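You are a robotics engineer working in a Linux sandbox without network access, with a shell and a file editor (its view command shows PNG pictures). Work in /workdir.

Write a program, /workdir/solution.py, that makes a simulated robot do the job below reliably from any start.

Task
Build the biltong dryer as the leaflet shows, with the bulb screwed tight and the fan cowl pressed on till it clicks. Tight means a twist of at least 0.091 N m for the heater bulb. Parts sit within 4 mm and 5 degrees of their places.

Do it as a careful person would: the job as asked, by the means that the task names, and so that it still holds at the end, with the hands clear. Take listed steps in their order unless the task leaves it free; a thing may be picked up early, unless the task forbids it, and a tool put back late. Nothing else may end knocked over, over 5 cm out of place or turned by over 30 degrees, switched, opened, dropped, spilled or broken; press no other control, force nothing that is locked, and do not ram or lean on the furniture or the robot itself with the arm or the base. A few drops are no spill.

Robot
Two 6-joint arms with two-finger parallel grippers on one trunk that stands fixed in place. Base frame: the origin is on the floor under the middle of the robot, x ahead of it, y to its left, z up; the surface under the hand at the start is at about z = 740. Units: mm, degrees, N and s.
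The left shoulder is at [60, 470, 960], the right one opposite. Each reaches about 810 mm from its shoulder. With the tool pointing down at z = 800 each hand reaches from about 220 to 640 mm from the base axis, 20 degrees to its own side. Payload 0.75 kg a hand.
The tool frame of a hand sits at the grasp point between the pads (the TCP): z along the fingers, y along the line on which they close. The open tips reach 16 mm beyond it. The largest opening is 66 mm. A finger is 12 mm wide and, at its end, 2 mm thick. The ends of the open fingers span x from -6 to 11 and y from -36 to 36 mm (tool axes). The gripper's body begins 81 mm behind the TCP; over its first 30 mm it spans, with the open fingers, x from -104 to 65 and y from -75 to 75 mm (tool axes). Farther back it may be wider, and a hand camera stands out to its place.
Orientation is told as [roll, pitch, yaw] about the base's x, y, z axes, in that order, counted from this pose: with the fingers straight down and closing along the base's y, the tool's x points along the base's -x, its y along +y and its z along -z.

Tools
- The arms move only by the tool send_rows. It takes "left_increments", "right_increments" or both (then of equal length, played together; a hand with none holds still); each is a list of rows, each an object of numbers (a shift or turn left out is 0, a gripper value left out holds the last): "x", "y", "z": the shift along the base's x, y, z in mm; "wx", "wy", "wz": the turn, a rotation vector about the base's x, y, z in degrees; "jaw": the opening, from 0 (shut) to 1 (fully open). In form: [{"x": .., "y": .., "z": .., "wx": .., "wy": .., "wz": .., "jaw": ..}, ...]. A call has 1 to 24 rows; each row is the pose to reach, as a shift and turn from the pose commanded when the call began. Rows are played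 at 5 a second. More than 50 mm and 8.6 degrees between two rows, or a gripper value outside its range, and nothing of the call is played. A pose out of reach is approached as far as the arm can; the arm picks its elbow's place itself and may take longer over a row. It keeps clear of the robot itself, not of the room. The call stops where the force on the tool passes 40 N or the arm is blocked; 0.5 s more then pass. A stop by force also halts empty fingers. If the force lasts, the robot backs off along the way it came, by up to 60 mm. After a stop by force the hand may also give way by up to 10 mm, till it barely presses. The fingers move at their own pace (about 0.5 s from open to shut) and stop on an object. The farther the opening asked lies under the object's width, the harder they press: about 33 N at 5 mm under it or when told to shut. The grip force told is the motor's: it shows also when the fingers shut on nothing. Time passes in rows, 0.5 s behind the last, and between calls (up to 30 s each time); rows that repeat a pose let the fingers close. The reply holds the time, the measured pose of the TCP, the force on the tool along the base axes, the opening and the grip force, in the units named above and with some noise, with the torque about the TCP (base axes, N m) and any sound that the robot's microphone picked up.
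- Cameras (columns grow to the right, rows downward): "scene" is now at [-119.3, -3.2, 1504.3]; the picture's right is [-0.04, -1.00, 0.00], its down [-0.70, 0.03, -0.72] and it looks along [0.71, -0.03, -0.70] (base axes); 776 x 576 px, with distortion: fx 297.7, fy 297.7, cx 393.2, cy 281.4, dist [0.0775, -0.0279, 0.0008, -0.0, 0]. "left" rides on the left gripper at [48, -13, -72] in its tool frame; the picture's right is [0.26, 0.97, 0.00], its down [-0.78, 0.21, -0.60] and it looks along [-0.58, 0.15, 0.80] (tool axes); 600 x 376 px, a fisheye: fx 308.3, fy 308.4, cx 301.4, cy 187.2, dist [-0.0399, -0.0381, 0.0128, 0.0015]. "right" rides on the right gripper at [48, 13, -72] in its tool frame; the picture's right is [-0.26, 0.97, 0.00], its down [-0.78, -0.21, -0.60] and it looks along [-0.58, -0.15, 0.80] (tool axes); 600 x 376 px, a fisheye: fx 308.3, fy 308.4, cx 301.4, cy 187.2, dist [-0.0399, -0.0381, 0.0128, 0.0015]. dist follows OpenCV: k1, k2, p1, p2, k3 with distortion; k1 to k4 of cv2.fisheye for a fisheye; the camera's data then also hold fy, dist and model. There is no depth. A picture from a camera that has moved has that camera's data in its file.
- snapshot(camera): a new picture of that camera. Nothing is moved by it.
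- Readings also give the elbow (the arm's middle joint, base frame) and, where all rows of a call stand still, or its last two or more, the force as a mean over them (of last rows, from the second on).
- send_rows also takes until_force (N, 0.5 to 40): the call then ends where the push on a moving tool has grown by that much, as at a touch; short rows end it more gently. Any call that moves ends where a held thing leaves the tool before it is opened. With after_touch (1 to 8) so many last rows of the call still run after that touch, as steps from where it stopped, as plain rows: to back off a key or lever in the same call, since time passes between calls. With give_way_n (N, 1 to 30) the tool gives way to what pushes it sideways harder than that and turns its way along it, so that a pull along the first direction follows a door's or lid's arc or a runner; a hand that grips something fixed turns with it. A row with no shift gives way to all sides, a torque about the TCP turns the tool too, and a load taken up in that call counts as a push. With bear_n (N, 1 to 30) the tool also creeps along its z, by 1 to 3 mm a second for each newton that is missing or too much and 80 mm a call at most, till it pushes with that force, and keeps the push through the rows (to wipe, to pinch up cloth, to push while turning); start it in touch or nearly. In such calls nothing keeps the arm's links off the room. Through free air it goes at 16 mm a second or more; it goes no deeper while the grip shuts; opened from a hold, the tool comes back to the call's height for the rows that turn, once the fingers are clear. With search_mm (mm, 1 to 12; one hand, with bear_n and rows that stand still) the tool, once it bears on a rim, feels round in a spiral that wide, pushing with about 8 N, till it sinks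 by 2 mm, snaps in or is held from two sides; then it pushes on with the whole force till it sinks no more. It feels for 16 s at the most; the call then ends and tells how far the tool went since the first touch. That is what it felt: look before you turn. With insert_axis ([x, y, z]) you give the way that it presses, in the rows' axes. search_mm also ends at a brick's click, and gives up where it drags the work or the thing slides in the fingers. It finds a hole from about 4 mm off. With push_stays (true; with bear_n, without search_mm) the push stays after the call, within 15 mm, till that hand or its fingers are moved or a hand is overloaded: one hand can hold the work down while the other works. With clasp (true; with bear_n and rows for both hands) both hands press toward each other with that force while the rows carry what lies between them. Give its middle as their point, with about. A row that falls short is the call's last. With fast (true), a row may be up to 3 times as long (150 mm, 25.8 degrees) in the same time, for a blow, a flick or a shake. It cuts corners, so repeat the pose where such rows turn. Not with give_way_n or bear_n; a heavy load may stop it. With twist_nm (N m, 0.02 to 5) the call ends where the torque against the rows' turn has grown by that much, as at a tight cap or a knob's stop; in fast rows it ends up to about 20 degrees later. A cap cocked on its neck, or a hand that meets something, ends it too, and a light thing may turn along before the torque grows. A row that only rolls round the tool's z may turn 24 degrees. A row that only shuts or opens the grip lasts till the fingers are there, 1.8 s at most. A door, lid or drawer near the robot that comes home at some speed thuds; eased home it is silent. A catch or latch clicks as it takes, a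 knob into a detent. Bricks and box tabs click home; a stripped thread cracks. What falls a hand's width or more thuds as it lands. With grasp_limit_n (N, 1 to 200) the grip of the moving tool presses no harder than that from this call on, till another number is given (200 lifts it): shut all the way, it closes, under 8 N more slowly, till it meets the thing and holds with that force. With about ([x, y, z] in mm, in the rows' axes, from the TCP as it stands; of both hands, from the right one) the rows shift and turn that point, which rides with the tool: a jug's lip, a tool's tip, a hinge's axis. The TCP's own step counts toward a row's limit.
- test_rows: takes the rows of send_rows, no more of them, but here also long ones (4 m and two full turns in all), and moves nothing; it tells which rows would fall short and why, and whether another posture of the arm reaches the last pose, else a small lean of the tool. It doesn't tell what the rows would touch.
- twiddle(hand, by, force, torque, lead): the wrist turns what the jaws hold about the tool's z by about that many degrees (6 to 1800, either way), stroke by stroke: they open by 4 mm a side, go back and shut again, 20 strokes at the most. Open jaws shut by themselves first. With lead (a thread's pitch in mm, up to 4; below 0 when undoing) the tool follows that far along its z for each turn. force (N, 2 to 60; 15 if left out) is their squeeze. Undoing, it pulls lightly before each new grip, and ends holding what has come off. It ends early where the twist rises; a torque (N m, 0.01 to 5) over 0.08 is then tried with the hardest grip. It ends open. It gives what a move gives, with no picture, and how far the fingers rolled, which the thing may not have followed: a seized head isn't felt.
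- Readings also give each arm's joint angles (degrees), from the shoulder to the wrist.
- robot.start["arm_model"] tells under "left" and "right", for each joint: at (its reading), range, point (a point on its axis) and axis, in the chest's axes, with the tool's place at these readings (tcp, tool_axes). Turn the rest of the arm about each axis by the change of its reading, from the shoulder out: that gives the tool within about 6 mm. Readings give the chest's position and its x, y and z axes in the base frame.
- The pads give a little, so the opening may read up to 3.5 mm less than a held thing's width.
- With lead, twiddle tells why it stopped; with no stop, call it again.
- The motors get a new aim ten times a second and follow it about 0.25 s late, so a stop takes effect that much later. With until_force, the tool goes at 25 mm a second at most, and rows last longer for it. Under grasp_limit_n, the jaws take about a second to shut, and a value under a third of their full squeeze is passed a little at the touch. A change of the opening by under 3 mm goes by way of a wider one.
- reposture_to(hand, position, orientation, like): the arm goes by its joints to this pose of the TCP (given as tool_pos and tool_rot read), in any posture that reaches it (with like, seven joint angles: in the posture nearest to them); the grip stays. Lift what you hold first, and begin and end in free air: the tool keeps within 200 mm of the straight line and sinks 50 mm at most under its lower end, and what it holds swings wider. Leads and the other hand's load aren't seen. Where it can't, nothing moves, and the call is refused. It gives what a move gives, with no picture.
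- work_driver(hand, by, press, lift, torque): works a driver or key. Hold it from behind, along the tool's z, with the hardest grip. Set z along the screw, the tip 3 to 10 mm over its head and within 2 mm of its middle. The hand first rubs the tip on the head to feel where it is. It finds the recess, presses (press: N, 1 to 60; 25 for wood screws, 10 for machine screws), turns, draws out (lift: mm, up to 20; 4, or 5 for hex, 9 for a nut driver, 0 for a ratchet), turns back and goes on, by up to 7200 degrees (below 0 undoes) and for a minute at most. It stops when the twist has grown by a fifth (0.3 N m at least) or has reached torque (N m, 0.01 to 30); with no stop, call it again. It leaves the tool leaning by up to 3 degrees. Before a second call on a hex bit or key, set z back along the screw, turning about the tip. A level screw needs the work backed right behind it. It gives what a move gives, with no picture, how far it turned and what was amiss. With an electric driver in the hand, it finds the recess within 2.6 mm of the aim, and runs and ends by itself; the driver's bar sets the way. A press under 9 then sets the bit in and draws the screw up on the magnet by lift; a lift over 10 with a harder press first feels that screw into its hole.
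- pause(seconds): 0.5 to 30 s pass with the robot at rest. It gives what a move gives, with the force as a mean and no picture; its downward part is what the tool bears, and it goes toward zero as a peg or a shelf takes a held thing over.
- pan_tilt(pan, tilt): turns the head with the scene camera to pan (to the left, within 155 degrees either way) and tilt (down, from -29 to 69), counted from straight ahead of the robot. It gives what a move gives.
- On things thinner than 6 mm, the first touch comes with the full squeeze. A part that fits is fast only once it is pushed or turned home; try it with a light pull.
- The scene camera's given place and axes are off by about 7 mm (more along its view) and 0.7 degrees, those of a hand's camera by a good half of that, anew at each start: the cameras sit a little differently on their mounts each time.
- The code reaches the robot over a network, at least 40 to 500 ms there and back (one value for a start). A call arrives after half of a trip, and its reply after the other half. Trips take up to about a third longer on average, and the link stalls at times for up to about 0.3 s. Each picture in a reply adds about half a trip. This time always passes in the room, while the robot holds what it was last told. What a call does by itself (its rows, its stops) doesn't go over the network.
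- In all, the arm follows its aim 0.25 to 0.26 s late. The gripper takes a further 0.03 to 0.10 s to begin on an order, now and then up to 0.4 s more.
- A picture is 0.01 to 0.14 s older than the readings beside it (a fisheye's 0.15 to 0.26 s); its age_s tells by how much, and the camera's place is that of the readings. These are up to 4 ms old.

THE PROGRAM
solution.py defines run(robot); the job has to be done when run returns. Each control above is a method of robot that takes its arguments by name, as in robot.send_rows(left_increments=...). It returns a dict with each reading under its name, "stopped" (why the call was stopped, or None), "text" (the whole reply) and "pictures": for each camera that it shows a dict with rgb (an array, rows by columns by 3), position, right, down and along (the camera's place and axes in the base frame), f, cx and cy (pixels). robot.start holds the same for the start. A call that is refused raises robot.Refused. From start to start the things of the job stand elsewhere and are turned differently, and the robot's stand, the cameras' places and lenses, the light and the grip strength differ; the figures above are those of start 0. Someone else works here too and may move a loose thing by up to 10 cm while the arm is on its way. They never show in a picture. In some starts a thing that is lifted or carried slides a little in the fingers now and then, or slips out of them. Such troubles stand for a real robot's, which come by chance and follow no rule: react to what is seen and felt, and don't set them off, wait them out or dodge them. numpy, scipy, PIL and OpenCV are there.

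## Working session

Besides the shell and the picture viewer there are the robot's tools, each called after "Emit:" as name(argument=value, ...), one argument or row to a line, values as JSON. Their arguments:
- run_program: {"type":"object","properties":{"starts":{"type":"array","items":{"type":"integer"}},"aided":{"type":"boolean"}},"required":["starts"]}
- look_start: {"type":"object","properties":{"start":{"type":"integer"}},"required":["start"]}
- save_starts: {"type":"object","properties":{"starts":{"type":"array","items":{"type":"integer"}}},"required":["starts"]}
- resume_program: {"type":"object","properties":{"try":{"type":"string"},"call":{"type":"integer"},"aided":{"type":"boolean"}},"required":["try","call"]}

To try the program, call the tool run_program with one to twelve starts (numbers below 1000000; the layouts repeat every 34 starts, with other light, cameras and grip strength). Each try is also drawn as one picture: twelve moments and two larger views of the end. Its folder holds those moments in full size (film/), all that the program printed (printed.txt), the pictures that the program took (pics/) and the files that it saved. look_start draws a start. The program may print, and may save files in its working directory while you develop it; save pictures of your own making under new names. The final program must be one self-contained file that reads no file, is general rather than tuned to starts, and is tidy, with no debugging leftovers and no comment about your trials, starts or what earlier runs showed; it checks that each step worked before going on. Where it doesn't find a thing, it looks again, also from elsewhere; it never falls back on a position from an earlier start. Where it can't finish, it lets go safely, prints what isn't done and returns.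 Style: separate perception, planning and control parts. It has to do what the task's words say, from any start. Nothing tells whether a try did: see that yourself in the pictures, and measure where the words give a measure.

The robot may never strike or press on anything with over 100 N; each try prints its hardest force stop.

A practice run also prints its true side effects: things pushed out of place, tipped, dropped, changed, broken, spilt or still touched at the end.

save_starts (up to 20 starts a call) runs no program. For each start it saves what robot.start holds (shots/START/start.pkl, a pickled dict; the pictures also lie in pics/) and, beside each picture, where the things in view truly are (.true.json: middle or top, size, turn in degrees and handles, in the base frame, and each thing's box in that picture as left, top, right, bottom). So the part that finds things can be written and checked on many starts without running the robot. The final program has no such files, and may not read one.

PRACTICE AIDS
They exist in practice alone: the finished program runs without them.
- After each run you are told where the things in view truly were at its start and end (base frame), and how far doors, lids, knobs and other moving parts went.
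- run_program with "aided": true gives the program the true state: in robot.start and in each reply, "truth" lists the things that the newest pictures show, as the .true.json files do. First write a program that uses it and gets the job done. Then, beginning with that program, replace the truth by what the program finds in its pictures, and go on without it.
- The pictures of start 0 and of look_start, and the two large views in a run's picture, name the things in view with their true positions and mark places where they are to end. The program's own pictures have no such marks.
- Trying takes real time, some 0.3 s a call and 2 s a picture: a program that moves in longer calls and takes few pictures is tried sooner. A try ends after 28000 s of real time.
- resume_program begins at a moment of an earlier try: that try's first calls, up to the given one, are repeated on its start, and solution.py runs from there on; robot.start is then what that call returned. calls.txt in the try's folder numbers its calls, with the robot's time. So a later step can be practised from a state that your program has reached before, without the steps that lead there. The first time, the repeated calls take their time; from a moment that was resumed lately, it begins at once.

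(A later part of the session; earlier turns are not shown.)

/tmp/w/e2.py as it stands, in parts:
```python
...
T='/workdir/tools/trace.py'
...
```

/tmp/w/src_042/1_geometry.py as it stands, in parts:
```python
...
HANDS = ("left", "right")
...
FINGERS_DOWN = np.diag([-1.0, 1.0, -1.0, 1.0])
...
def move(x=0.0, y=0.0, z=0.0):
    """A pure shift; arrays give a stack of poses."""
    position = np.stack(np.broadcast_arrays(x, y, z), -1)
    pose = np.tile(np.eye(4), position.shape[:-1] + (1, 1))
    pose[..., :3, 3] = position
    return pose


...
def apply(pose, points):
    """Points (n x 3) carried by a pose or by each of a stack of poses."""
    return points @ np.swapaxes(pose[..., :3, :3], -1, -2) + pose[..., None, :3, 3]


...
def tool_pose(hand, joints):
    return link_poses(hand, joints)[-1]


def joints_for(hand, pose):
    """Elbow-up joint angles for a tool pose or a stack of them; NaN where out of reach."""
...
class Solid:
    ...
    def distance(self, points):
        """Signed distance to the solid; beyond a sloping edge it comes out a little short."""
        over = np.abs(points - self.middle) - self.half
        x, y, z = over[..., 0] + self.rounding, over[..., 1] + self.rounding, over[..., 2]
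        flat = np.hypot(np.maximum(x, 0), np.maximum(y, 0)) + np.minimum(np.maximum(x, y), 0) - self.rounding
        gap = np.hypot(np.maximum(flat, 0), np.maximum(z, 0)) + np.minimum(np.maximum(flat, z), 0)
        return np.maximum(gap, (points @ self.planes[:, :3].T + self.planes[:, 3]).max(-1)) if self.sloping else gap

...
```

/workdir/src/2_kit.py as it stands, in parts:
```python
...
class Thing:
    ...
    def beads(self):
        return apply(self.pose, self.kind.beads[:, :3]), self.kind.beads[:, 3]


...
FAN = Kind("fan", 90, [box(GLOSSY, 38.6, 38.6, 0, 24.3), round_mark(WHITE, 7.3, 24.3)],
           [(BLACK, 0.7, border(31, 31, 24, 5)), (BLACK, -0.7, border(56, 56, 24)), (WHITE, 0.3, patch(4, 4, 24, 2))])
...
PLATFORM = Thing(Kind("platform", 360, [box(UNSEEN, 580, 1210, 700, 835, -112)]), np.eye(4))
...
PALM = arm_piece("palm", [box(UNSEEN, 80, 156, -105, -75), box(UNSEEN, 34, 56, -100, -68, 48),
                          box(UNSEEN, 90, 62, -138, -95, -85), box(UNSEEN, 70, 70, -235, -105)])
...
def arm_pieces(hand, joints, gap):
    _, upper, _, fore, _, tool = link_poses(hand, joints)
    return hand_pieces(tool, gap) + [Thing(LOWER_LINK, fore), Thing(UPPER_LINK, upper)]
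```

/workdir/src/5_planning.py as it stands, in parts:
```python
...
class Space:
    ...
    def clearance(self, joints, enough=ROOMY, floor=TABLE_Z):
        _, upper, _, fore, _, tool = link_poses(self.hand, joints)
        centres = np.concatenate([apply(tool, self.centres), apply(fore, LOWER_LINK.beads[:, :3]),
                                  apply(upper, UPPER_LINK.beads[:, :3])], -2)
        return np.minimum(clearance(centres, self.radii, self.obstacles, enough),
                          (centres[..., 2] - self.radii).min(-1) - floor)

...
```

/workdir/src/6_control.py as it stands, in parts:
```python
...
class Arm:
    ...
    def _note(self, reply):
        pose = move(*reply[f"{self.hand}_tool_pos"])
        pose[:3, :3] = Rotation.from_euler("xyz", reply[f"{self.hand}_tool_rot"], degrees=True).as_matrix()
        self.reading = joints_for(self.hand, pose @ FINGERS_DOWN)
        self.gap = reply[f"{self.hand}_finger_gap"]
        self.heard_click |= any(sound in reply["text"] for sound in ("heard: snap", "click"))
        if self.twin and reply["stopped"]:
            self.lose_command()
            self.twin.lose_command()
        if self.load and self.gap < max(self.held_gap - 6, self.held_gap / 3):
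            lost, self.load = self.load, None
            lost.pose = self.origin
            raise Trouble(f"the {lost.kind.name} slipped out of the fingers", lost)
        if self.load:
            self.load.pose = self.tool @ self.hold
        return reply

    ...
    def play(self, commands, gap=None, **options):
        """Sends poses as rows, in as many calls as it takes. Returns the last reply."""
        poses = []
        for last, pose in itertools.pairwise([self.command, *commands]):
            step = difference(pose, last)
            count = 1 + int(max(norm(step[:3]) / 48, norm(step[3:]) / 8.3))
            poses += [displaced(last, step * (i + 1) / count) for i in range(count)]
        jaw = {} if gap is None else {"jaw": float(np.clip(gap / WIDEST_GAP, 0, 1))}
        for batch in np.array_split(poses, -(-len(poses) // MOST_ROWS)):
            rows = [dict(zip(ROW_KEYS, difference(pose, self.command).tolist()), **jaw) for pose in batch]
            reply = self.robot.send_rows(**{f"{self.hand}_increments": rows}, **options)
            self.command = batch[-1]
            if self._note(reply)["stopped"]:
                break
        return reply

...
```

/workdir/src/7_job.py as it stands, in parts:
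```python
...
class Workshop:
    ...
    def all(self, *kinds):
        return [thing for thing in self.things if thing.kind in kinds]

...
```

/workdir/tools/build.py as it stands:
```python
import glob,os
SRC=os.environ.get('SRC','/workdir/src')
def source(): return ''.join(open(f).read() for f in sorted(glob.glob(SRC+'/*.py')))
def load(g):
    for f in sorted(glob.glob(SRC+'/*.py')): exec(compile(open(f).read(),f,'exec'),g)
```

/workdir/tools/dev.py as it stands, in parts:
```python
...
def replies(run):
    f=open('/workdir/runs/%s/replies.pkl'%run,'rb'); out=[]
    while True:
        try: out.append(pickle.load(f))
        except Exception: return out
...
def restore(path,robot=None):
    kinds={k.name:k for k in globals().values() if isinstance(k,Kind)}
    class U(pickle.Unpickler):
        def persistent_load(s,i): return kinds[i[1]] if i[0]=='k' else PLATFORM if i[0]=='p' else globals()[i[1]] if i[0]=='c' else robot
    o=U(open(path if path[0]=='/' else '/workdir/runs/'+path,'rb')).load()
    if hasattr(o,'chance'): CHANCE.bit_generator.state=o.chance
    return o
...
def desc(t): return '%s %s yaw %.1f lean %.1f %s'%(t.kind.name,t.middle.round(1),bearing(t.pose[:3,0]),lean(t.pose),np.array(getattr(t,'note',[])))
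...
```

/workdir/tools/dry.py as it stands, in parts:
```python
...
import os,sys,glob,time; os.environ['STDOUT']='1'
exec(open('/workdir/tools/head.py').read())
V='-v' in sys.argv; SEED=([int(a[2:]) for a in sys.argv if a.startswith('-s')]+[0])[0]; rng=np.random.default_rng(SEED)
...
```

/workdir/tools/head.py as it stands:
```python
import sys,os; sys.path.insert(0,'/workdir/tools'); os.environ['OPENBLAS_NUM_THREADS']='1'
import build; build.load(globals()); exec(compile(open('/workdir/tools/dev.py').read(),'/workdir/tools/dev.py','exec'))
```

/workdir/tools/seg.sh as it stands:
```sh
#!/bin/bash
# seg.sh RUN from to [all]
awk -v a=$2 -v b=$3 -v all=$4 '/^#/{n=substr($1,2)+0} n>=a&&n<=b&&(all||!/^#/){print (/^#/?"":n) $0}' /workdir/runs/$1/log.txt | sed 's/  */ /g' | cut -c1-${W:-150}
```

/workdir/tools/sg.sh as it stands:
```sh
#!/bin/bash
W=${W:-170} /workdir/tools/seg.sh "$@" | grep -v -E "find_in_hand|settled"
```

```bash
cd /workdir; grep -h "^#699 \|^#849 \|^#850 \|^#884 \|^#886 " runs/045_start85/log.txt | cut -c1-600; grep -c "out of reach" runs/045_*/log.txt runs/042_*/log.txt; W=220 tools/sg.sh 045_start85 838 890 all | cut -c1-200 | head -70
```

```text
#699 send l 11 cpu0.1 t1568.0 [225.3, 67.9, 787.3] F [1.3, -3.1, 5.7] gap 52.3   ["left hand out of reach, approached as far as the arm can: row 4 (row 4: the arm would meet the robot's body; short by 4.0 mm and 0.0 degrees)"]
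#849 send l 3 cpu0.0 t1897.6 [512.1, 293.0, 784.1] F [6.3, -2.0, -6.4] gap 66.1   
#850 send l 3 cpu0.0 t1898.8 [511.6, 292.4, 784.1] F [12.2, -4.2, -7.3] gap 66.1   
#884 snapshot cpu0.0 {'camera': 'right'}
#886 send l 12 cpu0.3 t1977.3 [339.4, 149.9, 1053.9] F [-0.3, 2.3, -4.7] gap 57.5   
runs/045_start114/log.txt:0
runs/045_start58/log.txt:0
runs/045_start59/log.txt:0
runs/045_start60/log.txt:0
runs/045_start64/log.txt:0
runs/045_start65/log.txt:0
runs/045_start66/log.txt:0
runs/045_start67/log.txt:0
runs/045_start76/log.txt:0
runs/045_start79/log.txt:0
runs/045_start85/log.txt:27
runs/045_start97/log.txt:0
runs/042_start36/log.txt:0
runs/042_start46/log.txt:0
runs/042_start47/log.txt:0
runs/042_start48/log.txt:0
runs/042_start49/log.txt:0
runs/042_start50/log.txt:0
runs/042_start51/log.txt:0
runs/042_start52/log.txt:0
runs/042_start53/log.txt:0
runs/042_start54/log.txt:0
runs/042_start55/log.txt:0
runs/042_start56/log.txt:0
#838 snapshot cpu0.0 {'camera': 'right'}
838 relate fan:0.91(120)/0.46(74) lid:0.72(193)/0.87(111) (0.6 -0.7 -1.8 -0.1 0.1 0) (0.7 0.5 2 0.3 0.6 -0.3)
838 LETGO [ 0.2 0. 0.1 0.2 0.7 -0.4]
838CHECK fan [ 0.3 -0. 0.1 0.2 0.7 -0.4]
838CHECKPOINT 838 fan
838TAKE cowl [527.5 271.3 753.9] yaw 23.1 lean 0.3 [0.69 0.93] left tilt 14 roll 0
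#839 send r 15 cpu0.2 t1873.5 [410.4, -245.3, 1076.7] F [14.7, 8.7, 5.1] gap 65.5 
#840 send r 15 cpu0.0 t1877.1 [299.1, -433.2, 1077.6] F [6.2, 0.3, 3.4] gap 65.5 
#841 send l 23 cpu0.0 t1882.4 [499.2, 314.9, 925.1] F [2.6, 1.1, 5.7] gap 66.1 
#842 send l 22 cpu0.0 t1887.5 [509.7, 304.8, 831.6] F [-7.9, 1.8, -2.4] gap 66.1 
#843 snapshot cpu0.0 {'camera': 'left'}
843 refine cowl:0.96(106) (-0.1 0 0.7 0 0 -0.1)
#844 send l 15 cpu0.0 t1891.4 [514.0, 292.4, 789.2] F [-0.9, -0.8, -2.7] gap 66.1 
#845 send l 3 cpu0.0 t1892.6 [514.2, 292.4, 787.0] F [10.5, -3.1, -4.9] gap 66.1 
#846 send l 3 cpu0.0 t1893.8 [513.2, 292.1, 785.8] F [11.6, -4.0, -4.6] gap 66.1 
#847 send l 3 cpu0.0 t1895.1 [512.7, 293.5, 784.4] F [13.3, -3.6, -6.8] gap 66.1 
#848 send l 3 cpu0.0 t1896.3 [512.4, 292.6, 784.3] F [12.7, -5.0, -6.2] gap 66.1 
#849 send l 3 cpu0.0 t1897.6 [512.1, 293.0, 784.1] F [6.3, -2.0, -6.4] gap 66.1 
#850 send l 3 cpu0.0 t1898.8 [511.6, 292.4, 784.1] F [12.2, -4.2, -7.3] gap 66.1 
#851 send l 3 cpu0.0 t1900.1 [510.8, 291.6, 784.0] F [3.6, -2.3, -5.8] gap 66.1 
#852 send l 3 cpu0.0 t1901.5 [510.4, 292.7, 783.9] F [9.4, -3.2, -5.0] gap 66.1 
#853 send l 2 cpu0.0 t1902.9 [512.6, 292.7, 786.7] F [4.5, -1.0, -4.8] gap 0.0 
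#854 send l 2 cpu0.0 t1904.3 [512.4, 292.9, 786.6] F [4.4, -1.8, -5.0] gap 66.0 
854TROUBLE the fingers missed the cowl
#855 send l 2 cpu0.0 t1905.4 [502.6, 307.9, 802.5] F [13.0, -5.3, -6.2] gap 66.0 
#856 send l 10 cpu0.0 t1908.0 [488.7, 327.2, 853.7] F [2.8, -0.8, -2.6] gap 66.0 
#857 send l 22 cpu0.0 t1913.1 [289.1, 460.3, 1095.1] F [-3.2, -0.7, -6.9] gap 66.0 
#858 send l 8 cpu0.0 t1915.4 [289.8, 460.0, 1095.8] F [-2.4, 0.4, -5.3] gap 66.0 
#859 snapshot cpu0.0 {'camera': 'scene'}
#860 send l 24 cpu0.1 t1921.2 [489.2, 262.8, 927.9] F [-7.5, 1.2, -3.3] gap 66.0 
#861 snapshot cpu0.0 {'camera': 'left'}
#862 send l 17 cpu0.1 t1925.6 [487.5, 286.1, 1006.9] F [-12.6, 6.4, -4.9] gap 66.0 
#863 send l 17 cpu0.0 t1929.7 [489.9, 277.3, 1065.7] F [8.4, -7.6, 3.8] gap 66.0 
#864 snapshot cpu0.0 {'camera': 'left'}
#865 send l 14 cpu0.0 t1933.4 [381.0, 420.1, 1118.3] F [12.5, -3.9, 7.5] gap 66.0 
#866 send l 13 cpu0.0 t1936.6 [290.8, 460.5, 1096.5] F [0.2, 1.1, -2.4] gap 66.0 
866REFOUND cowl [552.4 277.5 752.3] yaw 21.9 lean 0.6 [0.92 0.98]
866CHECK cowl [ 162.6 -188.3 -208.5 -0.4 0.1 23.4]
866TAKE cowl [552.4 277.5 752.3] yaw 21.9 lean 0.6 [0.92 0.98] left tilt 14 roll 0
#867 send l 13 cpu0.3 t1940.2 [468.3, 381.8, 981.4] F [-12.1, 2.6, -0.7] gap 66.0 
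#868 send l 13 cpu0.0 t1943.5 [534.4, 309.6, 831.1] F [-4.4, 1.0, -2.1] gap 66.0 
#869 snapshot cpu0.0 {'camera': 'left'}
869 refine cowl:0.96(109) (-0.8 -0.5 1.5 0 0.1 0.2)
#870 send l 15 cpu0.1 t1947.4 [538.7, 298.7, 789.0] F [-1.8, 1.5, -1.6] gap 66.0 
#871 send l 3 cpu0.0 t1948.6 [536.0, 298.3, 784.2] F [14.9, -4.7, -4.7] gap 66.0 
#872 send l 3 cpu0.0 t1949.9 [536.5, 297.8, 784.0] F [11.1, -3.6, -6.1] gap 66.0 
#873 send l 3 cpu0.0 t1951.1 [536.7, 298.4, 782.9] F [7.8, -2.7, -7.0] gap 66.0 
#874 send l 3 cpu0.0 t1952.4 [536.3, 298.7, 782.8] F [15.7, -3.3, -5.5] gap 66.0 
#875 send l 3 cpu0.0 t1953.6 [535.1, 298.6, 782.3] F [12.7, -4.0, -7.1] gap 66.0 
#876 send l 3 cpu0.0 t1954.9 [534.8, 298.2, 782.2] F [16.4, -5.1, -6.9] gap 66.0 
#877 send l 3 cpu0.0 t1956.1 [534.6, 297.8, 782.3] F [13.8, -5.5, -6.0] gap 66.0 
#878 send l 3 cpu0.0 t1957.5 [535.0, 298.8, 782.5] F [6.8, -1.7, -6.0] gap 66.0 
#879 send l 2 cpu0.0 t1958.7 [535.3, 299.2, 782.9] F [3.3, -0.7, 0.8] gap 57.5 
#880 send l 12 cpu0.0 t1961.8 [527.6, 313.9, 846.7] F [3.8, -1.7, -1.6] gap 57.5 
#881 send l 19 cpu0.1 t1966.3 [351.0, 164.1, 1055.2] F [-4.8, 5.4, -7.6] gap 57.5 
#882 send r 13 cpu0.7 t1970.4 [341.3, -196.2, 1052.9] F [-9.3, -10.6, -6.1] gap 65.5 
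#883 send r 13 cpu0.0 t1973.6 [220.5, -8.0, 1025.1] F [2.8, 9.3, 4.3] gap 65.5 
#884 snapshot cpu0.0 {'camera': 'right'}
#885 snapshot cpu0.0 {'camera': 'left'}
885 relate cowl:0.86(107)/0.54(141) lid:0.91(53)/0.78(117) (-0.5 -0.1 -0.1 -0.2 0.4 -0.1) (0.7 -0.4 -3.4 -1.2 -0.1 -1.3)
885 SIGHT [18.4 9.4 68.4 -0.5 -1.5 -0.1]
#886 send l 12 cpu0.3 t1977.3 [339.4, 149.9, 1053.9] F [-0.3, 2.3, -4.7] gap 57.5 
#887 send l 3 cpu0.0 t1978.8 [339.7, 151.1, 1053.8] F [1.2, -0.5, -3.1] gap 57.5 
#888 send l 3 cpu0.0 t1980.0 [339.4, 151.7, 1054.0] F [-1.5, 5.8, -7.3] gap 57.5 
#889 send l 3 cpu0.0 t1981.3 [339.2, 151.5, 1054.5] F [-1.8, 4.2, -6.2] gap 57.5 
#890 send l 3 cpu0.0 t1982.5 [339.4, 150.9, 1054.5] F [2.5, -1.0, -2.5] gap 57.5 
```

```bash
cd /workdir; awk '/^#/{n=$1; h=$3} /settled/{print n,h,$0}' runs/045_start85/log.txt | awk '{x=substr($1,2)+0} x>640 && x<960' | cut -c1-100; grep "out of reach" runs/045_start85/log.txt | sed 's/left hand out of reach, approached as far as the arm can//' | cut -c1-220; grep -h "out of reach" runs/0[0-4]*/log.txt | sed 's/.*out of reach/out of reach/; s/[0-9.]\+/N/g' | sort | uniq -c | sort -rn | head
```

```text
#650 l   settled [ 1.   0.9  0.3  0.  -0.4  0.2]
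#660 l   settled [-0.3  0.6 -0.2  0.1 -0.   0.1]
#668 l   settled [ 0.   0.3 -0.2  0.2  0.2  0.2]
#672 l   settled [-0.2  0.2 -0.9  0.3  0.2 -0. ]
#674 l   settled [-0.   0.2 -0.7  0.1  0.1  0.1]
#679 l   settled [-0.4 -0.2 -0.5  0.1 -0.  -0.1]
#681 l   settled [ 0.2  0.5 -0.9  0.2  0.1  0.2]
#686 cpu0.0   settled [-0.3 -0.2 -0.3  0.  -0.3 -0.2]
#707 l   settled [  1.3  -0.8 -16.4  -0.6  -0.3   1.3]
#737 l   settled [  6.3  -9.5 -25.9  -2.   -0.5   1.9]
#770 l   settled [  9.2 -13.9 -31.5  -2.5  -0.8   1.9]
#793 r   settled [-0.8  0.6 -1.   0.   0.1 -0. ]
#798 cpu0.0   settled [ 0.3  0.  -1.2 -0.2  0.2  0. ]
#811 r   settled [-0.5  0.6 -1.6 -0.2  0.2  0.2]
#819 r   settled [ 0.2 -0.5  0.2 -0.1 -0.   0.1]
#832 r   settled [-0.5  0.4 -2.   0.5 -0.2 -0. ]
#852 l   settled [ 13.7 -16.  -16.7  -5.4   3.   -0.4]
#878 l   settled [ 13.2 -16.4 -16.1  -4.9   3.2  -0.6]
#894 l   settled [  6.8 -17.9 -20.9  -2.2   3.3   0.5]
#905 l   settled [  7.2 -16.8 -19.6  -2.2   3.4   0.7]
#914 l   settled [  7.2 -17.1 -20.7  -2.1   3.4   0.5]
#923 l   settled [  6.7 -16.5 -19.6  -2.    3.5   0.7]
#932 l   settled [  7.  -16.3 -18.6  -2.3   3.7   0.4]
#949 l   settled [  6.7 -16.8 -20.   -2.4   3.5   0.7]
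#699 send l 11 cpu0.1 t1568.0 [225.3, 67.9, 787.3] F [1.3, -3.1, 5.7] gap 52.3   [": row 4 (row 4: the arm would meet the robot's body; short by 4.0 mm and 0.0 degrees)"]
#700 send l 3 cpu0.0 t1568.9 [225.1, 68.0, 787.1] F [1.4, -2.1, 5.0] gap 52.3   [": row 1 (row 1: the arm would meet the robot's body; short by 11.0 mm and 2.0 degrees)"]
#701 send l 3 cpu0.0 t1569.7 [225.0, 68.1, 786.9] F [0.3, -1.7, 5.4] gap 52.3   [": row 1 (row 1: the arm would meet the robot's body; short by 9.0 mm and 1.0 degrees)"]
#702 send l 3 cpu0.0 t1570.6 [224.6, 68.3, 786.9] F [0.0, -0.3, 4.9] gap 52.3   [": row 1 (row 1: the arm would meet the robot's body; short by 10.0 mm and 1.0 degrees)"]
#703 send l 3 cpu0.0 t1571.4 [224.6, 68.4, 786.7] F [0.2, -0.9, 5.7] gap 52.3   [": row 1 (row 1: the arm would meet the robot's body; short by 8.0 mm and 1.0 degrees)"]
#704 send l 3 cpu0.0 t1572.2 [224.5, 68.5, 786.6] F [0.5, -0.4, 4.4] gap 52.3   [": row 1 (row 1: the arm would meet the robot's body; short by 8.0 mm and 1.0 degrees)"]
#705 send l 3 cpu0.0 t1573.1 [224.4, 68.6, 786.4] F [0.1, 0.9, 5.3] gap 52.3   [": row 1 (row 1: the arm would meet the robot's body; short by 9.0 mm and 1.0 degrees)"]
#706 send l 3 cpu0.0 t1574.0 [224.5, 68.2, 786.2] F [0.1, 0.0, 5.0] gap 52.3   [": row 1 (row 1: the arm would meet the robot's body; short by 6.0 mm and 1.0 degrees)"]
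#707 send l 3 cpu0.0 t1574.8 [224.5, 68.3, 786.1] F [-0.1, -0.8, 4.4] gap 52.3   [": row 1 (row 1: the arm would meet the robot's body; short by 9.0 mm and 1.0 degrees)"]
#729 send l 12 cpu0.1 t1637.7 [221.0, 76.1, 797.7] F [1.1, -2.6, 5.3] gap 52.2   [": row 5 (row 5: the arm would meet the robot's body; short by 7.0 mm and 0.0 degrees)"]
#730 send l 3 cpu0.0 t1638.5 [221.0, 76.3, 797.5] F [1.1, -2.1, 5.3] gap 52.2   [": row 1 (row 1: the arm would meet the robot's body; short by 6.0 mm and 1.0 degrees)"]
#731 send l 3 cpu0.0 t1639.4 [220.9, 76.5, 797.3] F [0.1, -1.7, 5.0] gap 52.2   [": row 1 (row 1: the arm would meet the robot's body; short by 7.0 mm and 1.0 degrees)"]
#732 send l 3 cpu0.0 t1640.2 [220.7, 76.5, 797.2] F [0.7, -1.8, 5.2] gap 52.2   [": row 1 (row 1: the arm would meet the robot's body; short by 7.0 mm and 1.0 degrees)"]
#733 send l 3 cpu0.0 t1641.1 [220.7, 76.6, 797.0] F [-0.4, -0.3, 4.5] gap 52.2   [": row 1 (row 1: the arm would meet the robot's body; short by 7.0 mm and 1.0 degrees)"]
#734 send l 3 cpu0.0 t1641.9 [220.6, 76.8, 796.8] F [0.4, -0.8, 4.8] gap 52.2   [": row 1 (row 1: the arm would meet the robot's body; short by 7.0 mm and 1.0 degrees)"]
#735 send l 3 cpu0.0 t1642.8 [220.8, 77.1, 796.5] F [-0.1, 0.1, 5.3] gap 52.2   [": row 1 (row 1: the arm would meet the robot's body; short by 6.0 mm and 1.0 degrees)"]
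#736 send l 3 cpu0.0 t1643.6 [220.7, 77.2, 796.4] F [0.1, 0.4, 4.2] gap 52.2   [": row 1 (row 1: the arm would meet the robot's body; short by 7.0 mm and 1.0 degrees)"]
#737 send l 3 cpu0.0 t1644.5 [220.7, 77.3, 796.2] F [-0.5, 0.4, 4.5] gap 52.2   [": row 1 (row 1: the arm would meet the robot's body; short by 7.0 mm and 1.0 degrees)"]
#762 send l 13 cpu0.1 t1712.6 [217.3, 81.2, 802.5] F [-0.2, 1.3, 5.0] gap 53.0   [": row 7 (row 7: the arm would meet the robot's body; short by 8.0 mm and 0.0 degrees)"]
#763 send l 3 cpu0.0 t1713.5 [217.3, 81.3, 802.3] F [-0.7, 0.5, 4.4] gap 53.0   [": row 1 (row 1: the arm would meet the robot's body; short by 6.0 mm and 1.0 degrees)"]
#764 send l 3 cpu0.0 t1714.3 [217.3, 81.3, 802.2] F [-0.6, 0.7, 4.4] gap 53.0   [": row 1 (row 1: the arm would meet the robot's body; short by 7.0 mm and 1.0 degrees)"]
#765 send l 3 cpu0.0 t1715.2 [217.3, 81.4, 802.1] F [-0.6, 1.1, 4.0] gap 53.0   [": row 1 (row 1: the arm would meet the robot's body; short by 7.0 mm and 1.0 degrees)"]
#766 send l 3 cpu0.0 t1716.0 [217.3, 81.5, 802.0] F [-0.4, 1.3, 4.6] gap 53.0   [": row 1 (row 1: the arm would meet the robot's body; short by 7.0 mm and 1.0 degrees)"]
#767 send l 3 cpu0.0 t1716.9 [217.2, 81.6, 801.9] F [-0.7, 1.4, 4.3] gap 53.0   [": row 1 (row 1: the arm would meet the robot's body; short by 6.0 mm and 1.0 degrees)"]
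#768 send l 3 cpu0.0 t1717.7 [217.2, 81.7, 801.8] F [-0.6, 1.3, 4.8] gap 53.0   [": row 1 (row 1: the arm would meet the robot's body; short by 7.0 mm and 1.0 degrees)"]
#769 send l 3 cpu0.0 t1718.5 [217.2, 81.7, 801.7] F [-2.0, 1.9, 3.0] gap 53.0   [": row 1 (row 1: the arm would meet the robot's body; short by 7.0 mm and 1.0 degrees)"]
#770 send l 3 cpu0.0 t1719.4 [217.2, 81.7, 801.6] F [-0.2, 1.3, 4.2] gap 53.0   [": row 1 (row 1: the arm would meet the robot's body; short by 7.0 mm and 1.0 degrees)"]
     27 out of reach, approached as far as the arm can: row N (row N: the arm would meet the robot's body; short by N mm and N degrees)"]
      1 out of reach, approached as far as the arm can: row N (row N: the arm can't take that pose from this posture; short by N mm and N degrees)"]
```

```bash
cd /workdir; cat src/2_kit*
```

```text
# ======================================================================================
# The kit, and the robot's own shape
# ======================================================================================

# Colours. DARK and BRIGHT go by lightness alone, GLOSSY is a black that glare can turn pale,
# METAL mirrors whatever is near, and the outline of an UNSEEN solid isn't looked for.
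GREEN, WOOD, BROWN, RED, WHITE, BLACK, BLUE, DARK, BRIGHT, GLOSSY, METAL, UNSEEN = range(12)
WIDEST_GAP, ROOMY = 66.2, 80.0
Look = collections.namedtuple("Look", "attitude period probes")


class Kind:
    """The shape of a thing, with its origin in the middle of its foot.

    period: the turn about z after which it looks the same; 0 if it is round.
    probes: (colour, weight, points) that tell it from other things in a picture.
    fallen: further attitudes in which it can lie, each with its own period and probes.
    holds: (kind, pose) of the parts that come standing in it.
    mass: what the hand bears of it, in kg.
    """

    def __init__(self, name, period, solids, probes=(), holds=(), fallen=(), beads=None, mass=0.04):
        self.name, self.period, self.solids, self.holds, self.mass = name, period, solids, holds, mass
        self.looks = [Look(np.eye(4), period, probes), *fallen] if probes else []
        self.bulk = [solid for solid in solids if not solid.is_mark]
        corners = np.vstack([solid.corners for solid in solids])
        self.bounds = Solid(UNSEEN, grid(*zip(corners.min(0), corners.max(0))), rounded=not period)
        self.radius = norm(self.bounds.half)
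        self.height = corners[:, 2].max()
        self.beads = np.vstack([solid.beads(8.0) for solid in self.bulk]) if beads is None else beads


class Thing:
    def __init__(self, kind, pose):
        self.kind, self.pose = kind, pose

    @property
    def middle(self):
        return apply(self.pose, self.kind.bounds.middle)[0]

    @property
    def beads(self):
        return apply(self.pose, self.kind.beads[:, :3]), self.kind.beads[:, 3]


def clearance(centres, radii, obstacles, enough=ROOMY):
    """For each set of balls, the least distance to the obstacles."""
    room = np.full(centres.shape[:-1], float(enough))
    radii = np.broadcast_to(radii, room.shape)
    low, high = (np.moveaxis(centres, -1, 0).copy() + way * radii for way in (-1, 1))
    for thing in obstacles:
        corners = apply(thing.pose, thing.kind.bounds.corners)
        least, most = corners.min(0) - enough, corners.max(0) + enough
        near = (low[Z] < most[Z]) & (low[X] < most[X]) & (low[Y] < most[Y]) & (high[X] > least[X]) & (high[Y] > least[Y])
        if near.any():
            near = np.nonzero(near)
            local = apply(inv(thing.pose), centres[near])
            room[near] = np.minimum(room[near], np.min([solid.distance(local) for solid in thing.kind.bulk], 0) - radii[near])
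    return room.min(-1)


def mark(colour, length, width, z, x=0.0, y=0.0):
    return box(colour, length, width, z - 0.05, z + 0.05, x, y)


def round_mark(colour, radius, z):
    return drum(colour, radius, z - 0.05, z + 0.05)


def walls(colour, length, width, thickness, bottom, top):
    return [wall for s in (-0.5, 0.5) for wall in (
        box(colour, length, thickness, bottom, top, y=s * (width - thickness)),
        box(colour, thickness, width, bottom, top, x=s * (length - thickness)))]


def patch(length, width, z, count=5):
    return grid(np.linspace(-length, length, count) / 2, np.linspace(-width, width, count) / 2, [z])


def border(length, width, z, count=7):
    points = patch(length, width, z, count)
    return points[np.isclose(np.abs(points[:, :2]) * 2, [length, width]).any(1)]


def finger_beads():
    heights = np.array([16, 12, 8, 3, -3, -10, -19, -30, -44, -60])
    front, back, inner, outer = (np.interp(-heights, [-17, 20, 45, 70], sizes) for sizes in (
        (-2, -15, -24, -30), (9.5, 18, 29, 32), (0, 1, 6, 8), (2, 18, 27, 28)))
    return np.array([(x, (i + o) / 2, z, (o - i) / 2) for z, f, b, i, o in zip(heights, front, back, inner, outer)
                     for x in np.linspace(f + (o - i) / 2, b - (o - i) / 2, 3)])


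DECK, HOLDER_TOP, LID_DECK, COLLAR_TOP, NOTCH_FLOOR = 30.3, 47.3, 16.0, 28.3, 154.0
SOCKETS = grid([-90, 90], [-55, 55], [DECK])

BASE = Kind("base", 180,
            [box(WOOD, 229.6, 159.6, 0, DECK), drum(WHITE, 22.3, DECK, 39.4), drum(WHITE, 16.3, 39.4, HOLDER_TOP),
             round_mark(DARK, 7.5, HOLDER_TOP)] + [mark(DARK, 20.9, 20.9, z, x, y) for x, y, z in SOCKETS],
            [(WOOD, 0.5, border(214, 144, 30)), (WOOD, -0.4, border(250, 180, 30)), (DARK, 0.3, SOCKETS),
             (DARK, -0.3, border(214, 144, 30)), (WHITE, 0.2, circle(14, 42, 8))], mass=0.25)
LID = Kind("lid", 180,
           [box(WOOD, 226, 156, 0, LID_DECK), box(UNSEEN, 49.8, 49.8, LID_DECK, COLLAR_TOP)]
           + walls(BRIGHT, 49.8, 49.8, 3.9, COLLAR_TOP - 0.05, COLLAR_TOP + 0.05),
           [(WOOD, 0.8, border(210, 140, 16)), (WOOD, -0.5, border(244, 174, 16)),
            (DARK, 0.2, patch(24, 24, 28, 3)), (DARK, -0.3, border(180, 110, 16, 3))], mass=0.24)
BULB = Kind("bulb", 0,
            [drum(METAL, 6.8, 0, 18), lathe(WHITE, (7.7, 18), (12.8, 27.4), (12.8, 46.4), (6, 53.7))],
            [(WHITE, 1.0, circle(7, 37, 8)), (WHITE, -1.0, circle(23, 37))],
            fallen=[Look(move(z=z) @ turn(Y, tilt) @ move(z=-37), 360,
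                         [(WHITE, 0.6, circle(7, z, 8)), (WHITE, 0.25, grid([-x], [-2, 2], [top])),
                          (WHITE, -1.0, np.roll(circle(23, z), 8, 0)[:17])])
                    for tilt, z, x, top in ((85, 13, 26, 13), (145, 17, 16, 39))])
DISH = Kind("dish", 180, walls(WHITE, 45.4, 74.4, 3, 0, 17.6) + [box(WHITE, 44, 73, 0, 3)],
            [(WHITE, 1.0, patch(38, 68, 17)), (WHITE, -1.0, border(58, 88, 17))])
SHIELD = Kind("shield", 0,
              [drum(UNSEEN, 27, 0, 61), lathe(WHITE, (27.2, 60.8), (27.2, 61), (10, 65.5))],
              [(WHITE, 1.0, np.vstack([circle(21, 61, 16), circle(10, 61, 8)])), (WHITE, -1.0, circle(34, 61))])
POST = Kind("post", 90,
            [box(METAL, 20, 20, 0, 190), mark(BRIGHT, 10.2, 10.2, 190)]
            + [slot for s in (-10, 10) for slot in (box(DARK, 5, 0.1, 0, 190, y=s), box(DARK, 0.1, 5, 0, 190, x=s))]
            + [mark(BRIGHT, 7.4, 7.4, 190, x, y) for x, y in grid([-6.25, 6.25], [-6.25, 6.25])],
            [(BRIGHT, 1.0, patch(12, 12, 190, 3)), (BRIGHT, -1.0, border(32, 32, 190, 5))], mass=0.115,
            fallen=[Look(move(z=10) @ turn(Y, 90) @ move(z=-95), 180,
                         [(BRIGHT, weight, grid(np.linspace(-88, 88, 12), [-y, y], [20]))
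                          for weight, y in ((1.0, 6), (-1.0, 22))])])
MESH = Kind("mesh panel", 180, [box(WOOD, 97.7, 4, 0, 165.2), box(BLACK, 66, 4.1, 27.3, 137.6)])
PANE = Kind("notched pane", 180,
            [box(BLUE, 168, 4, 0, NOTCH_FLOOR)]
            + [box(BLUE, size, 4, NOTCH_FLOOR, 165.2, x) for x, size in ((-70, 28), (-25, 38), (25, 38), (70, 28))])
ROD = Kind("rod", 180, [Solid(WOOD, np.vstack([circle(4.75, -60.5, 16), circle(4.75, 60.5, 16)])[:, ::-1] + [0, 0, 5])],
           [(WOOD, 1.0, grid(np.linspace(-56, 56, 17), [0], [8])),
            (WOOD, -1.0, grid(np.linspace(-56, 56, 9), [-12, 12], [8])), (WOOD, -0.2, grid([-76, -68, 68, 76], [0], [8]))])
FAN = Kind("fan", 90, [box(GLOSSY, 38.6, 38.6, 0, 24.3), round_mark(WHITE, 7.3, 24.3)],
           [(BLACK, 0.7, border(31, 31, 24, 5)), (BLACK, -0.7, border(56, 56, 24)), (WHITE, 0.3, patch(4, 4, 24, 2))])
COWL = Kind("cowl", 90, [box(RED, 58, 58, 0, 31.5)], [(RED, 1.0, patch(48, 48, 30)), (RED, -1.0, border(72, 72, 30))])

# The leaflet's steps in their order, with each part's place on the base.
PLACES = {
    BULB: [move(z=39)],
    DISH: [move(x, 0, DECK - 3) for x in (-54, 54)],
    SHIELD: [move(z=DECK + 1)],
    POST: [move(x, y, z - 24) for x, y, z in SOCKETS],
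    MESH: [turn(Z, yaw) @ move(0, 90, DECK) for yaw in (90, 270)],
    PANE: [turn(Z, yaw) @ move(0, 55, DECK) for yaw in (180, 0)],
    ROD: [move(x, 0, DECK + NOTCH_FLOOR) @ turn(Z, 90) for x in (-50, 0, 50)],
    LID: [move(z=DECK + 158)],
    FAN: [move(z=DECK + 158 + LID_DECK)],
    COWL: [move(z=DECK + 158 + LID_DECK)],
}
STEADY = (BULB, DISH, SHIELD, ROD, LID, FAN, COWL)  # the kinds that stand firmly on the bare table
PANELS = (MESH, PANE)
ON_TOP = (ROD, LID, FAN, COWL)

STAND = Kind("post stand", 180, [box(BROWN, 239.7, 78.6, 0, 32.2)],
             [(BROWN, 0.6, patch(224, 64, 32, 7)), (BROWN, -0.5, border(260, 100, 32)),
              (BRIGHT, 0.5, grid([-90, -30, 30, 90], [-3, 3], [200])),
              (BRIGHT, -0.5, grid([-110, -60, 0, 60, 110], [-20, 0, 20], [200]))],
             [(POST, move(x, 0, 10)) for x in (-90, -30, 30, 90)], mass=0.1)
RACK = Kind("panel rack", 360, [box(BROWN, 140, 160, 0, 12.5)] + [box(UNSEEN, 15, 156, 12.5, 48, x) for x in (-29, 29)],
            [(WOOD, 0.25, grid(np.linspace(-42, 42, 5), [-60, -20], [168])),
             (WOOD, 0.25, grid([-41, 41], [-60], [60, 120])), (WOOD, -0.3, grid([-20, 0, 20], [-60], [60, 120])),
             (BLUE, 0.25, grid([-70, -25, 25, 70], [20, 60], [168])),
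             (BROWN, 0.25, grid([-62, -50, 50, 62], [-74], [12])), (BROWN, -0.25, grid([-80, -40, 0, 40, 80], [-100], [12]))],
            [(kind, move(0, y, 13.5)) for kind, y in ((MESH, -60), (MESH, -20), (PANE, 20), (PANE, 60))])
TRAY = Kind("tray", 360,
            [box(BROWN, 163.6, 111.2, 0, 8.3), drum(BROWN, 13, 8.3, 21, 62), drum(DARK, 7.5, 20.95, 21.05, 62)]
            + [box(BROWN, 12, 104, 8.3, 20, x) for x in (-73, 17)],
            [(BROWN, 0.9, patch(150, 98, 8, 7)), (BROWN, -0.9, border(180, 128, 8)),
             (DARK, 0.3, grid([62], [0], [21])), (DARK, -0.3, grid([-40], [-20, 20], [8]))])
LEAFLET = Kind("leaflet", 360,
               [Solid(WHITE, [(x, y + t, z) for x in (-210, 210) for y, z in ((0, 2), (143, 266)) for t in (0, 3)]),
                Solid(UNSEEN, [(x, y, z) for x in (-209, 209) for y, z in ((4, 0), (190, 0), (144, 260))])],
               [(colour, weight, apply(move(0, 70, 132) @ turn(X, 61.6), points).round()) for colour in (WHITE, BRIGHT)
                for weight, points in ((0.4, patch(390, 270, 0, 7)), (0.4, border(400, 280, 0)), (-0.7, border(450, 330, 0)))])

PLATFORM = Thing(Kind("platform", 360, [box(UNSEEN, 580, 1210, 700, 835, -112)]), np.eye(4))
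ELBOW_ROOM = Kind("elbow room", 90, [box(UNSEEN, 360, 360, 0, 20)])
FINGER = Kind("finger", 360,
              [Solid(BLACK, [(-1.1, 0, 16.9), (8.9, 0, 16.9), (-0.1, 1.9, 16.9), (8.9, 1.9, 16.9),
                             (-23.26, 6.12, -45), (-20.3, 18, -45), (16.3, 4, -20), (16.3, 17.9, -20)]),
               Solid(UNSEEN, np.vstack([grid([-10, 17], [5, 19], [-21]), grid([-18, 29], [7, 26], [-44]),
                                        grid([-30, 30], [9, 27], [-75])]))], beads=finger_beads())


def arm_piece(name, solids):
    return Kind(name, 360, solids, beads=np.vstack([solid.beads(40.0) * [1, 1, 1, 1.2] for solid in solids]))


PALM = arm_piece("palm", [box(UNSEEN, 80, 156, -105, -75), box(UNSEEN, 34, 56, -100, -68, 48),
                          box(UNSEEN, 90, 62, -138, -95, -85), box(UNSEEN, 70, 70, -235, -105)])
LOWER_LINK = arm_piece("forearm", [box(UNSEEN, 66, 66, -30, FOREARM)])
UPPER_LINK = arm_piece("upper arm", [box(UNSEEN, 80, 80, 0, UPPER_ARM + 20, -15)])


def hand_pieces(tool, gap):
    """Both fingers and the palm, as things."""
    mirror = np.diag([1.0, -1.0, 1.0, 1.0])
    return [Thing(FINGER, tool @ move(y=gap / 2)), Thing(FINGER, tool @ mirror @ move(y=gap / 2)), Thing(PALM, tool)]


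def arm_pieces(hand, joints, gap):
    _, upper, _, fore, _, tool = link_poses(hand, joints)
    return hand_pieces(tool, gap) + [Thing(LOWER_LINK, fore), Thing(UPPER_LINK, upper)]
```

```bash
cd /tmp/w/t1; cat > a.py <<'EOF'
exec(open('/workdir/tools/head.py').read())
R=replies('045_start85')
def parts(hand,j,gap):
    return [(p.kind.name,round(float(clearance(*p.beads,[PLATFORM])),1)) for p in arm_pieces(hand,j,gap)]
def jr(rep,hand):
    pose=move(*rep[hand+'_tool_pos']); pose[:3,:3]=Rotation.from_euler('xyz',rep[hand+'_tool_rot'],degrees=True).as_matrix()
    return joints_for(hand,pose@FINGERS_DOWN)
for n,h in ((699,'left'),(707,'left'),(729,'left'),(737,'left'),(762,'left'),(770,'left'),(793,'right')):
    rep=R[n][2]; j=jr(rep,h); T=tool_pose(h,j)
    print(n,j,T[:3,3],'x',T[:3,0],'y',T[:3,1],'z',T[:3,2],parts(h,j,52))
    b=PALM.beads; d=PLATFORM.kind.bulk[0].distance(apply(T,b[:,:3]))-b[:,3]; print('   ',b[d.argmin()])
    for s in PALM.solids: print('   ',PLATFORM.kind.bulk[0].distance(apply(T,s.corners)).min().round(1),end='')
    print()
import glob
b=restore(sorted(glob.glob('/workdir/runs/045_start85/ck6*'))[-1]); print([ (a.calibration.offsets) for a in b.shop.arms.values()]); print([desc(t) for t in b.shop.all(FAN)])
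EOF
STDOUT=1 python a.py; grep "TAKE fan" /workdir/runs/045_start85/log.txt
```

```text
699 [  68.44   31.87   99.01   -2.26   49.46 -137.07] [225.3  67.9 787.3] x [ 0.89 -0.45  0.02] y [-0.45 -0.89 -0.03] z [ 0.03  0.02 -1.  ] [('finger', 4.8), ('finger', 41.4), ('palm', 22.2), ('forearm', 80.0), ('upper arm', 80.0)]
    [-25.  63. -90.  18.]
    24.6    63.7    44.4    55.8
707 [  68.49   31.96   99.14   -2.18   49.31 -137.07] [224.5  68.3 786.1] x [ 0.89 -0.45  0.01] y [-0.45 -0.89 -0.03] z [ 0.02  0.02 -1.  ] [('finger', 3.6), ('finger', 40.5), ('palm', 21.1), ('forearm', 80.0), ('upper arm', 80.0)]
    [-25.  63. -90.  18.]
    23.5    62.6    43.4    54.6
729 [  68.78   29.88  100.21   -2.76   51.42 -137.26] [221.   76.1 797.7] x [ 0.88 -0.47  0.01] y [-0.47 -0.88 -0.05] z [ 0.03  0.04 -1.  ] [('finger', 1.1), ('finger', 40.1), ('palm', 31.6), ('forearm', 80.0), ('upper arm', 80.0)]
    [-25.  63. -90.  18.]
    33.9    63.0    55.5    65.8
737 [  68.8    29.99  100.38   -2.87   51.35 -137.17] [220.7  77.3 796.2] x [ 0.88 -0.47  0.  ] y [-0.47 -0.88 -0.05] z [ 0.03  0.04 -1.  ] [('finger', 0.2), ('finger', 39.6), ('palm', 29.9), ('forearm', 80.0), ('upper arm', 80.0)]
    [-25.  63. -90.  18.]
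    32.2    61.9    54.1    64.2
762 [  69.04   28.61  101.38   -2.84   51.88 -136.67] [217.3  81.2 802.5] x [ 0.89 -0.46  0.  ] y [-0.46 -0.89 -0.05] z [ 0.02  0.04 -1.  ] [('finger', 1.2), ('finger', 37.5), ('palm', 36.2), ('forearm', 80.0), ('upper arm', 80.0)]
    [-25.  63. -90.  18.]
    38.4    62.3    60.6    70.5
770 [  69.     28.69  101.47   -2.76   51.79 -136.76] [217.2  81.7 801.6] x [ 0.89 -0.46  0.  ] y [-0.46 -0.89 -0.05] z [ 0.02  0.04 -1.  ] [('finger', 0.5), ('finger', 37.2), ('palm', 35.3), ('forearm', 80.0), ('upper arm', 80.0)]
    [-25.  63. -90.  18.]
    37.6    61.8    59.9    69.7
793 [ 72.14  55.48  55.25   2.32  69.51 -80.89] [224.8  66.  775.1] x [ 0.88 -0.47 -0.04] y [-0.47 -0.88  0.01] z [-0.04  0.01 -1.  ] [('finger', 3.3), ('finger', 43.7), ('palm', 13.6), ('forearm', 80.0), ('upper arm', 80.0)]
    [-25.  63. -90.  18.]
    17.3    64.1    36.8    46.8
[array([-0.49,  0.01, -0.01,  1.72, -0.11,  1.72]), array([ 1.21,  0.13,  0.13, -3.69, -0.33, -2.49])]
['fan [228.4  65.4 750.3] yaw 65.7 lean 0.2 [0.63 0.77]']
TAKE fan [228.4  65.4 750.3] yaw 65.7 lean 0.2 [0.63 0.77] left tilt 0 roll 0
TAKE fan [228.6  65.3 751.2] yaw 65.5 lean 0.7 [0.7  0.74] left tilt 0 roll 0
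TAKE fan [228.7  64.9 750.2] yaw 67.2 lean 1.0 [0.7 0.8] left tilt 0 roll 0
TAKE fan [228.7  65.2 752. ] yaw 68.3 lean 1.3 [0.7  0.74] right tilt 0 roll 0
TAKE fan [ 530.7 -400.9  752. ] yaw 59.7 lean 0.3 [0.7  0.74] right tilt 37 roll 0
```

```bash
cd /tmp/w/t1; cat > a.py <<'EOF'
exec(open('/workdir/tools/head.py').read())
import glob
def jr(rep,hand):
    pose=move(*rep[hand+'_tool_pos']); pose[:3,:3]=Rotation.from_euler('xyz',rep[hand+'_tool_rot'],degrees=True).as_matrix()
    return joints_for(hand,pose@FINGERS_DOWN)
for d in sorted(glob.glob('/workdir/runs/04[25]_*')):
    R=replies(d.split('/')[-1]); last=-99; out=[]
    for n,(name,kw,rep) in enumerate(R):
        for h in HANDS:
            if h+'_increments' in kw and rep[h+'_tool_pos'][0]<330 and rep[h+'_tool_pos'][2]<900:
                j=jr(rep,h); c=[]
                for p in arm_pieces(h,j,rep[h+'_finger_gap']):
                    C,r=p.beads; dd=PLATFORM.kind.bulk[0].distance(C)-r; c.append((round(dd.min(),1),p.kind.name,p.kind.beads[dd.argmin()].round().tolist(),n,'!' if 'out of reach' in rep['text'] else ''))
                m=min(c)
                if m[0]<9:
                    if n-last>6: out.append(m)
                    else: out[-1]=min(out[-1],m)
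                    last=n
    if out: print(d[-11:],*['%.1f %s %s #%d%s;'%o for o in out])
EOF
STDOUT=1 python a.py
```

```text
042_start36 7.8 palm [25.0, 63.0, -90.0, 18.0] #79;
042_start47 6.8 palm [25.0, 63.0, -90.0, 18.0] #277;
042_start51 6.9 palm [-25.0, -63.0, -90.0, 18.0] #192; 1.9 finger [-17.0, 17.0, -60.0, 10.0] #1006;
042_start53 1.5 palm [-12.0, -63.0, -90.0, 18.0] #262;
045_start59 -3.9 palm [25.0, 49.0, -90.0, 18.0] #534;
045_start64 -6.1 palm [-25.0, 63.0, -90.0, 18.0] #854;
045_start79 6.8 palm [25.0, -63.0, -90.0, 18.0] #406;
045_start85 4.9 palm [49.0, 12.0, -84.0, 19.0] #191; -1.0 finger [-17.0, 17.0, -60.0, 10.0] #711; -1.8 finger [-9.0, 12.0, -30.0, 9.0] #741; -1.1 finger [-6.0, 9.0, -19.0, 8.0] #774; 3.3 finger [-17.0, 17.0, -60.0, 10.0] #793;
```

```bash
cd /workdir; W=150 tools/sg.sh 045_start64 305 350
```

```text
306 refine post:0.55(139) (-0.7 0.7 -0.3 0.1 0.1 1.7)
318 relate post:0.65(205)/0.90(286)/0.67(236) base:0.81(23)/0.94(104)/0.95(92) (-1.4 -1 -2.3 0.1 0 -0.2) (0.7 -0.7 0.8 -0.2 0.2 0.4)
318 SIGHT [-1.1 2.2 42.1 0.3 -0.2 -0.6]
324 relate post:0.67(201)/0.62(235)/0.83(223) base:0.82(18)/0.95(90)/0.96(101) (-3.8 -2.2 -0.7 0 0.1 -0.1) (-0.3 -0.2 0.3 0 0 -0.1)
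324 SIGHT [ -3.7 -3.1 29.6 -11.4 11.2 0.3]
328 relate post:0.70(191)/0.78(229) base:0.85(23)/0.94(101) (-3.5 -1.6 0.1 0 0.1 0) (1.2 -0.6 -0.2 0.2 -1 -0.4)
328 SIGHT [ 2.6 1.4 30.4 -11.6 12.5 -0.2]
329TROUBLE the right arm met something
333 relate post:0.70(193)/0.83(219) base:0.85(23)/0.95(103) (-1.8 -1.4 -0.3 0.1 0.1 0) (-0.3 -0.4 -0.2 0.3 -0.1 -0.1)
333 SIGHT [ 5.5 3.2 41.1 -12. 11.9 0.7]
334TROUBLE the right arm met something
339TROUBLE the right arm met something
341TROUBLE the right arm met something
343TROUBLE the right arm met something
348 put_down post:0.60(189) (-0.2 -0.2 0.3 -0.1 -0.1 0)
```

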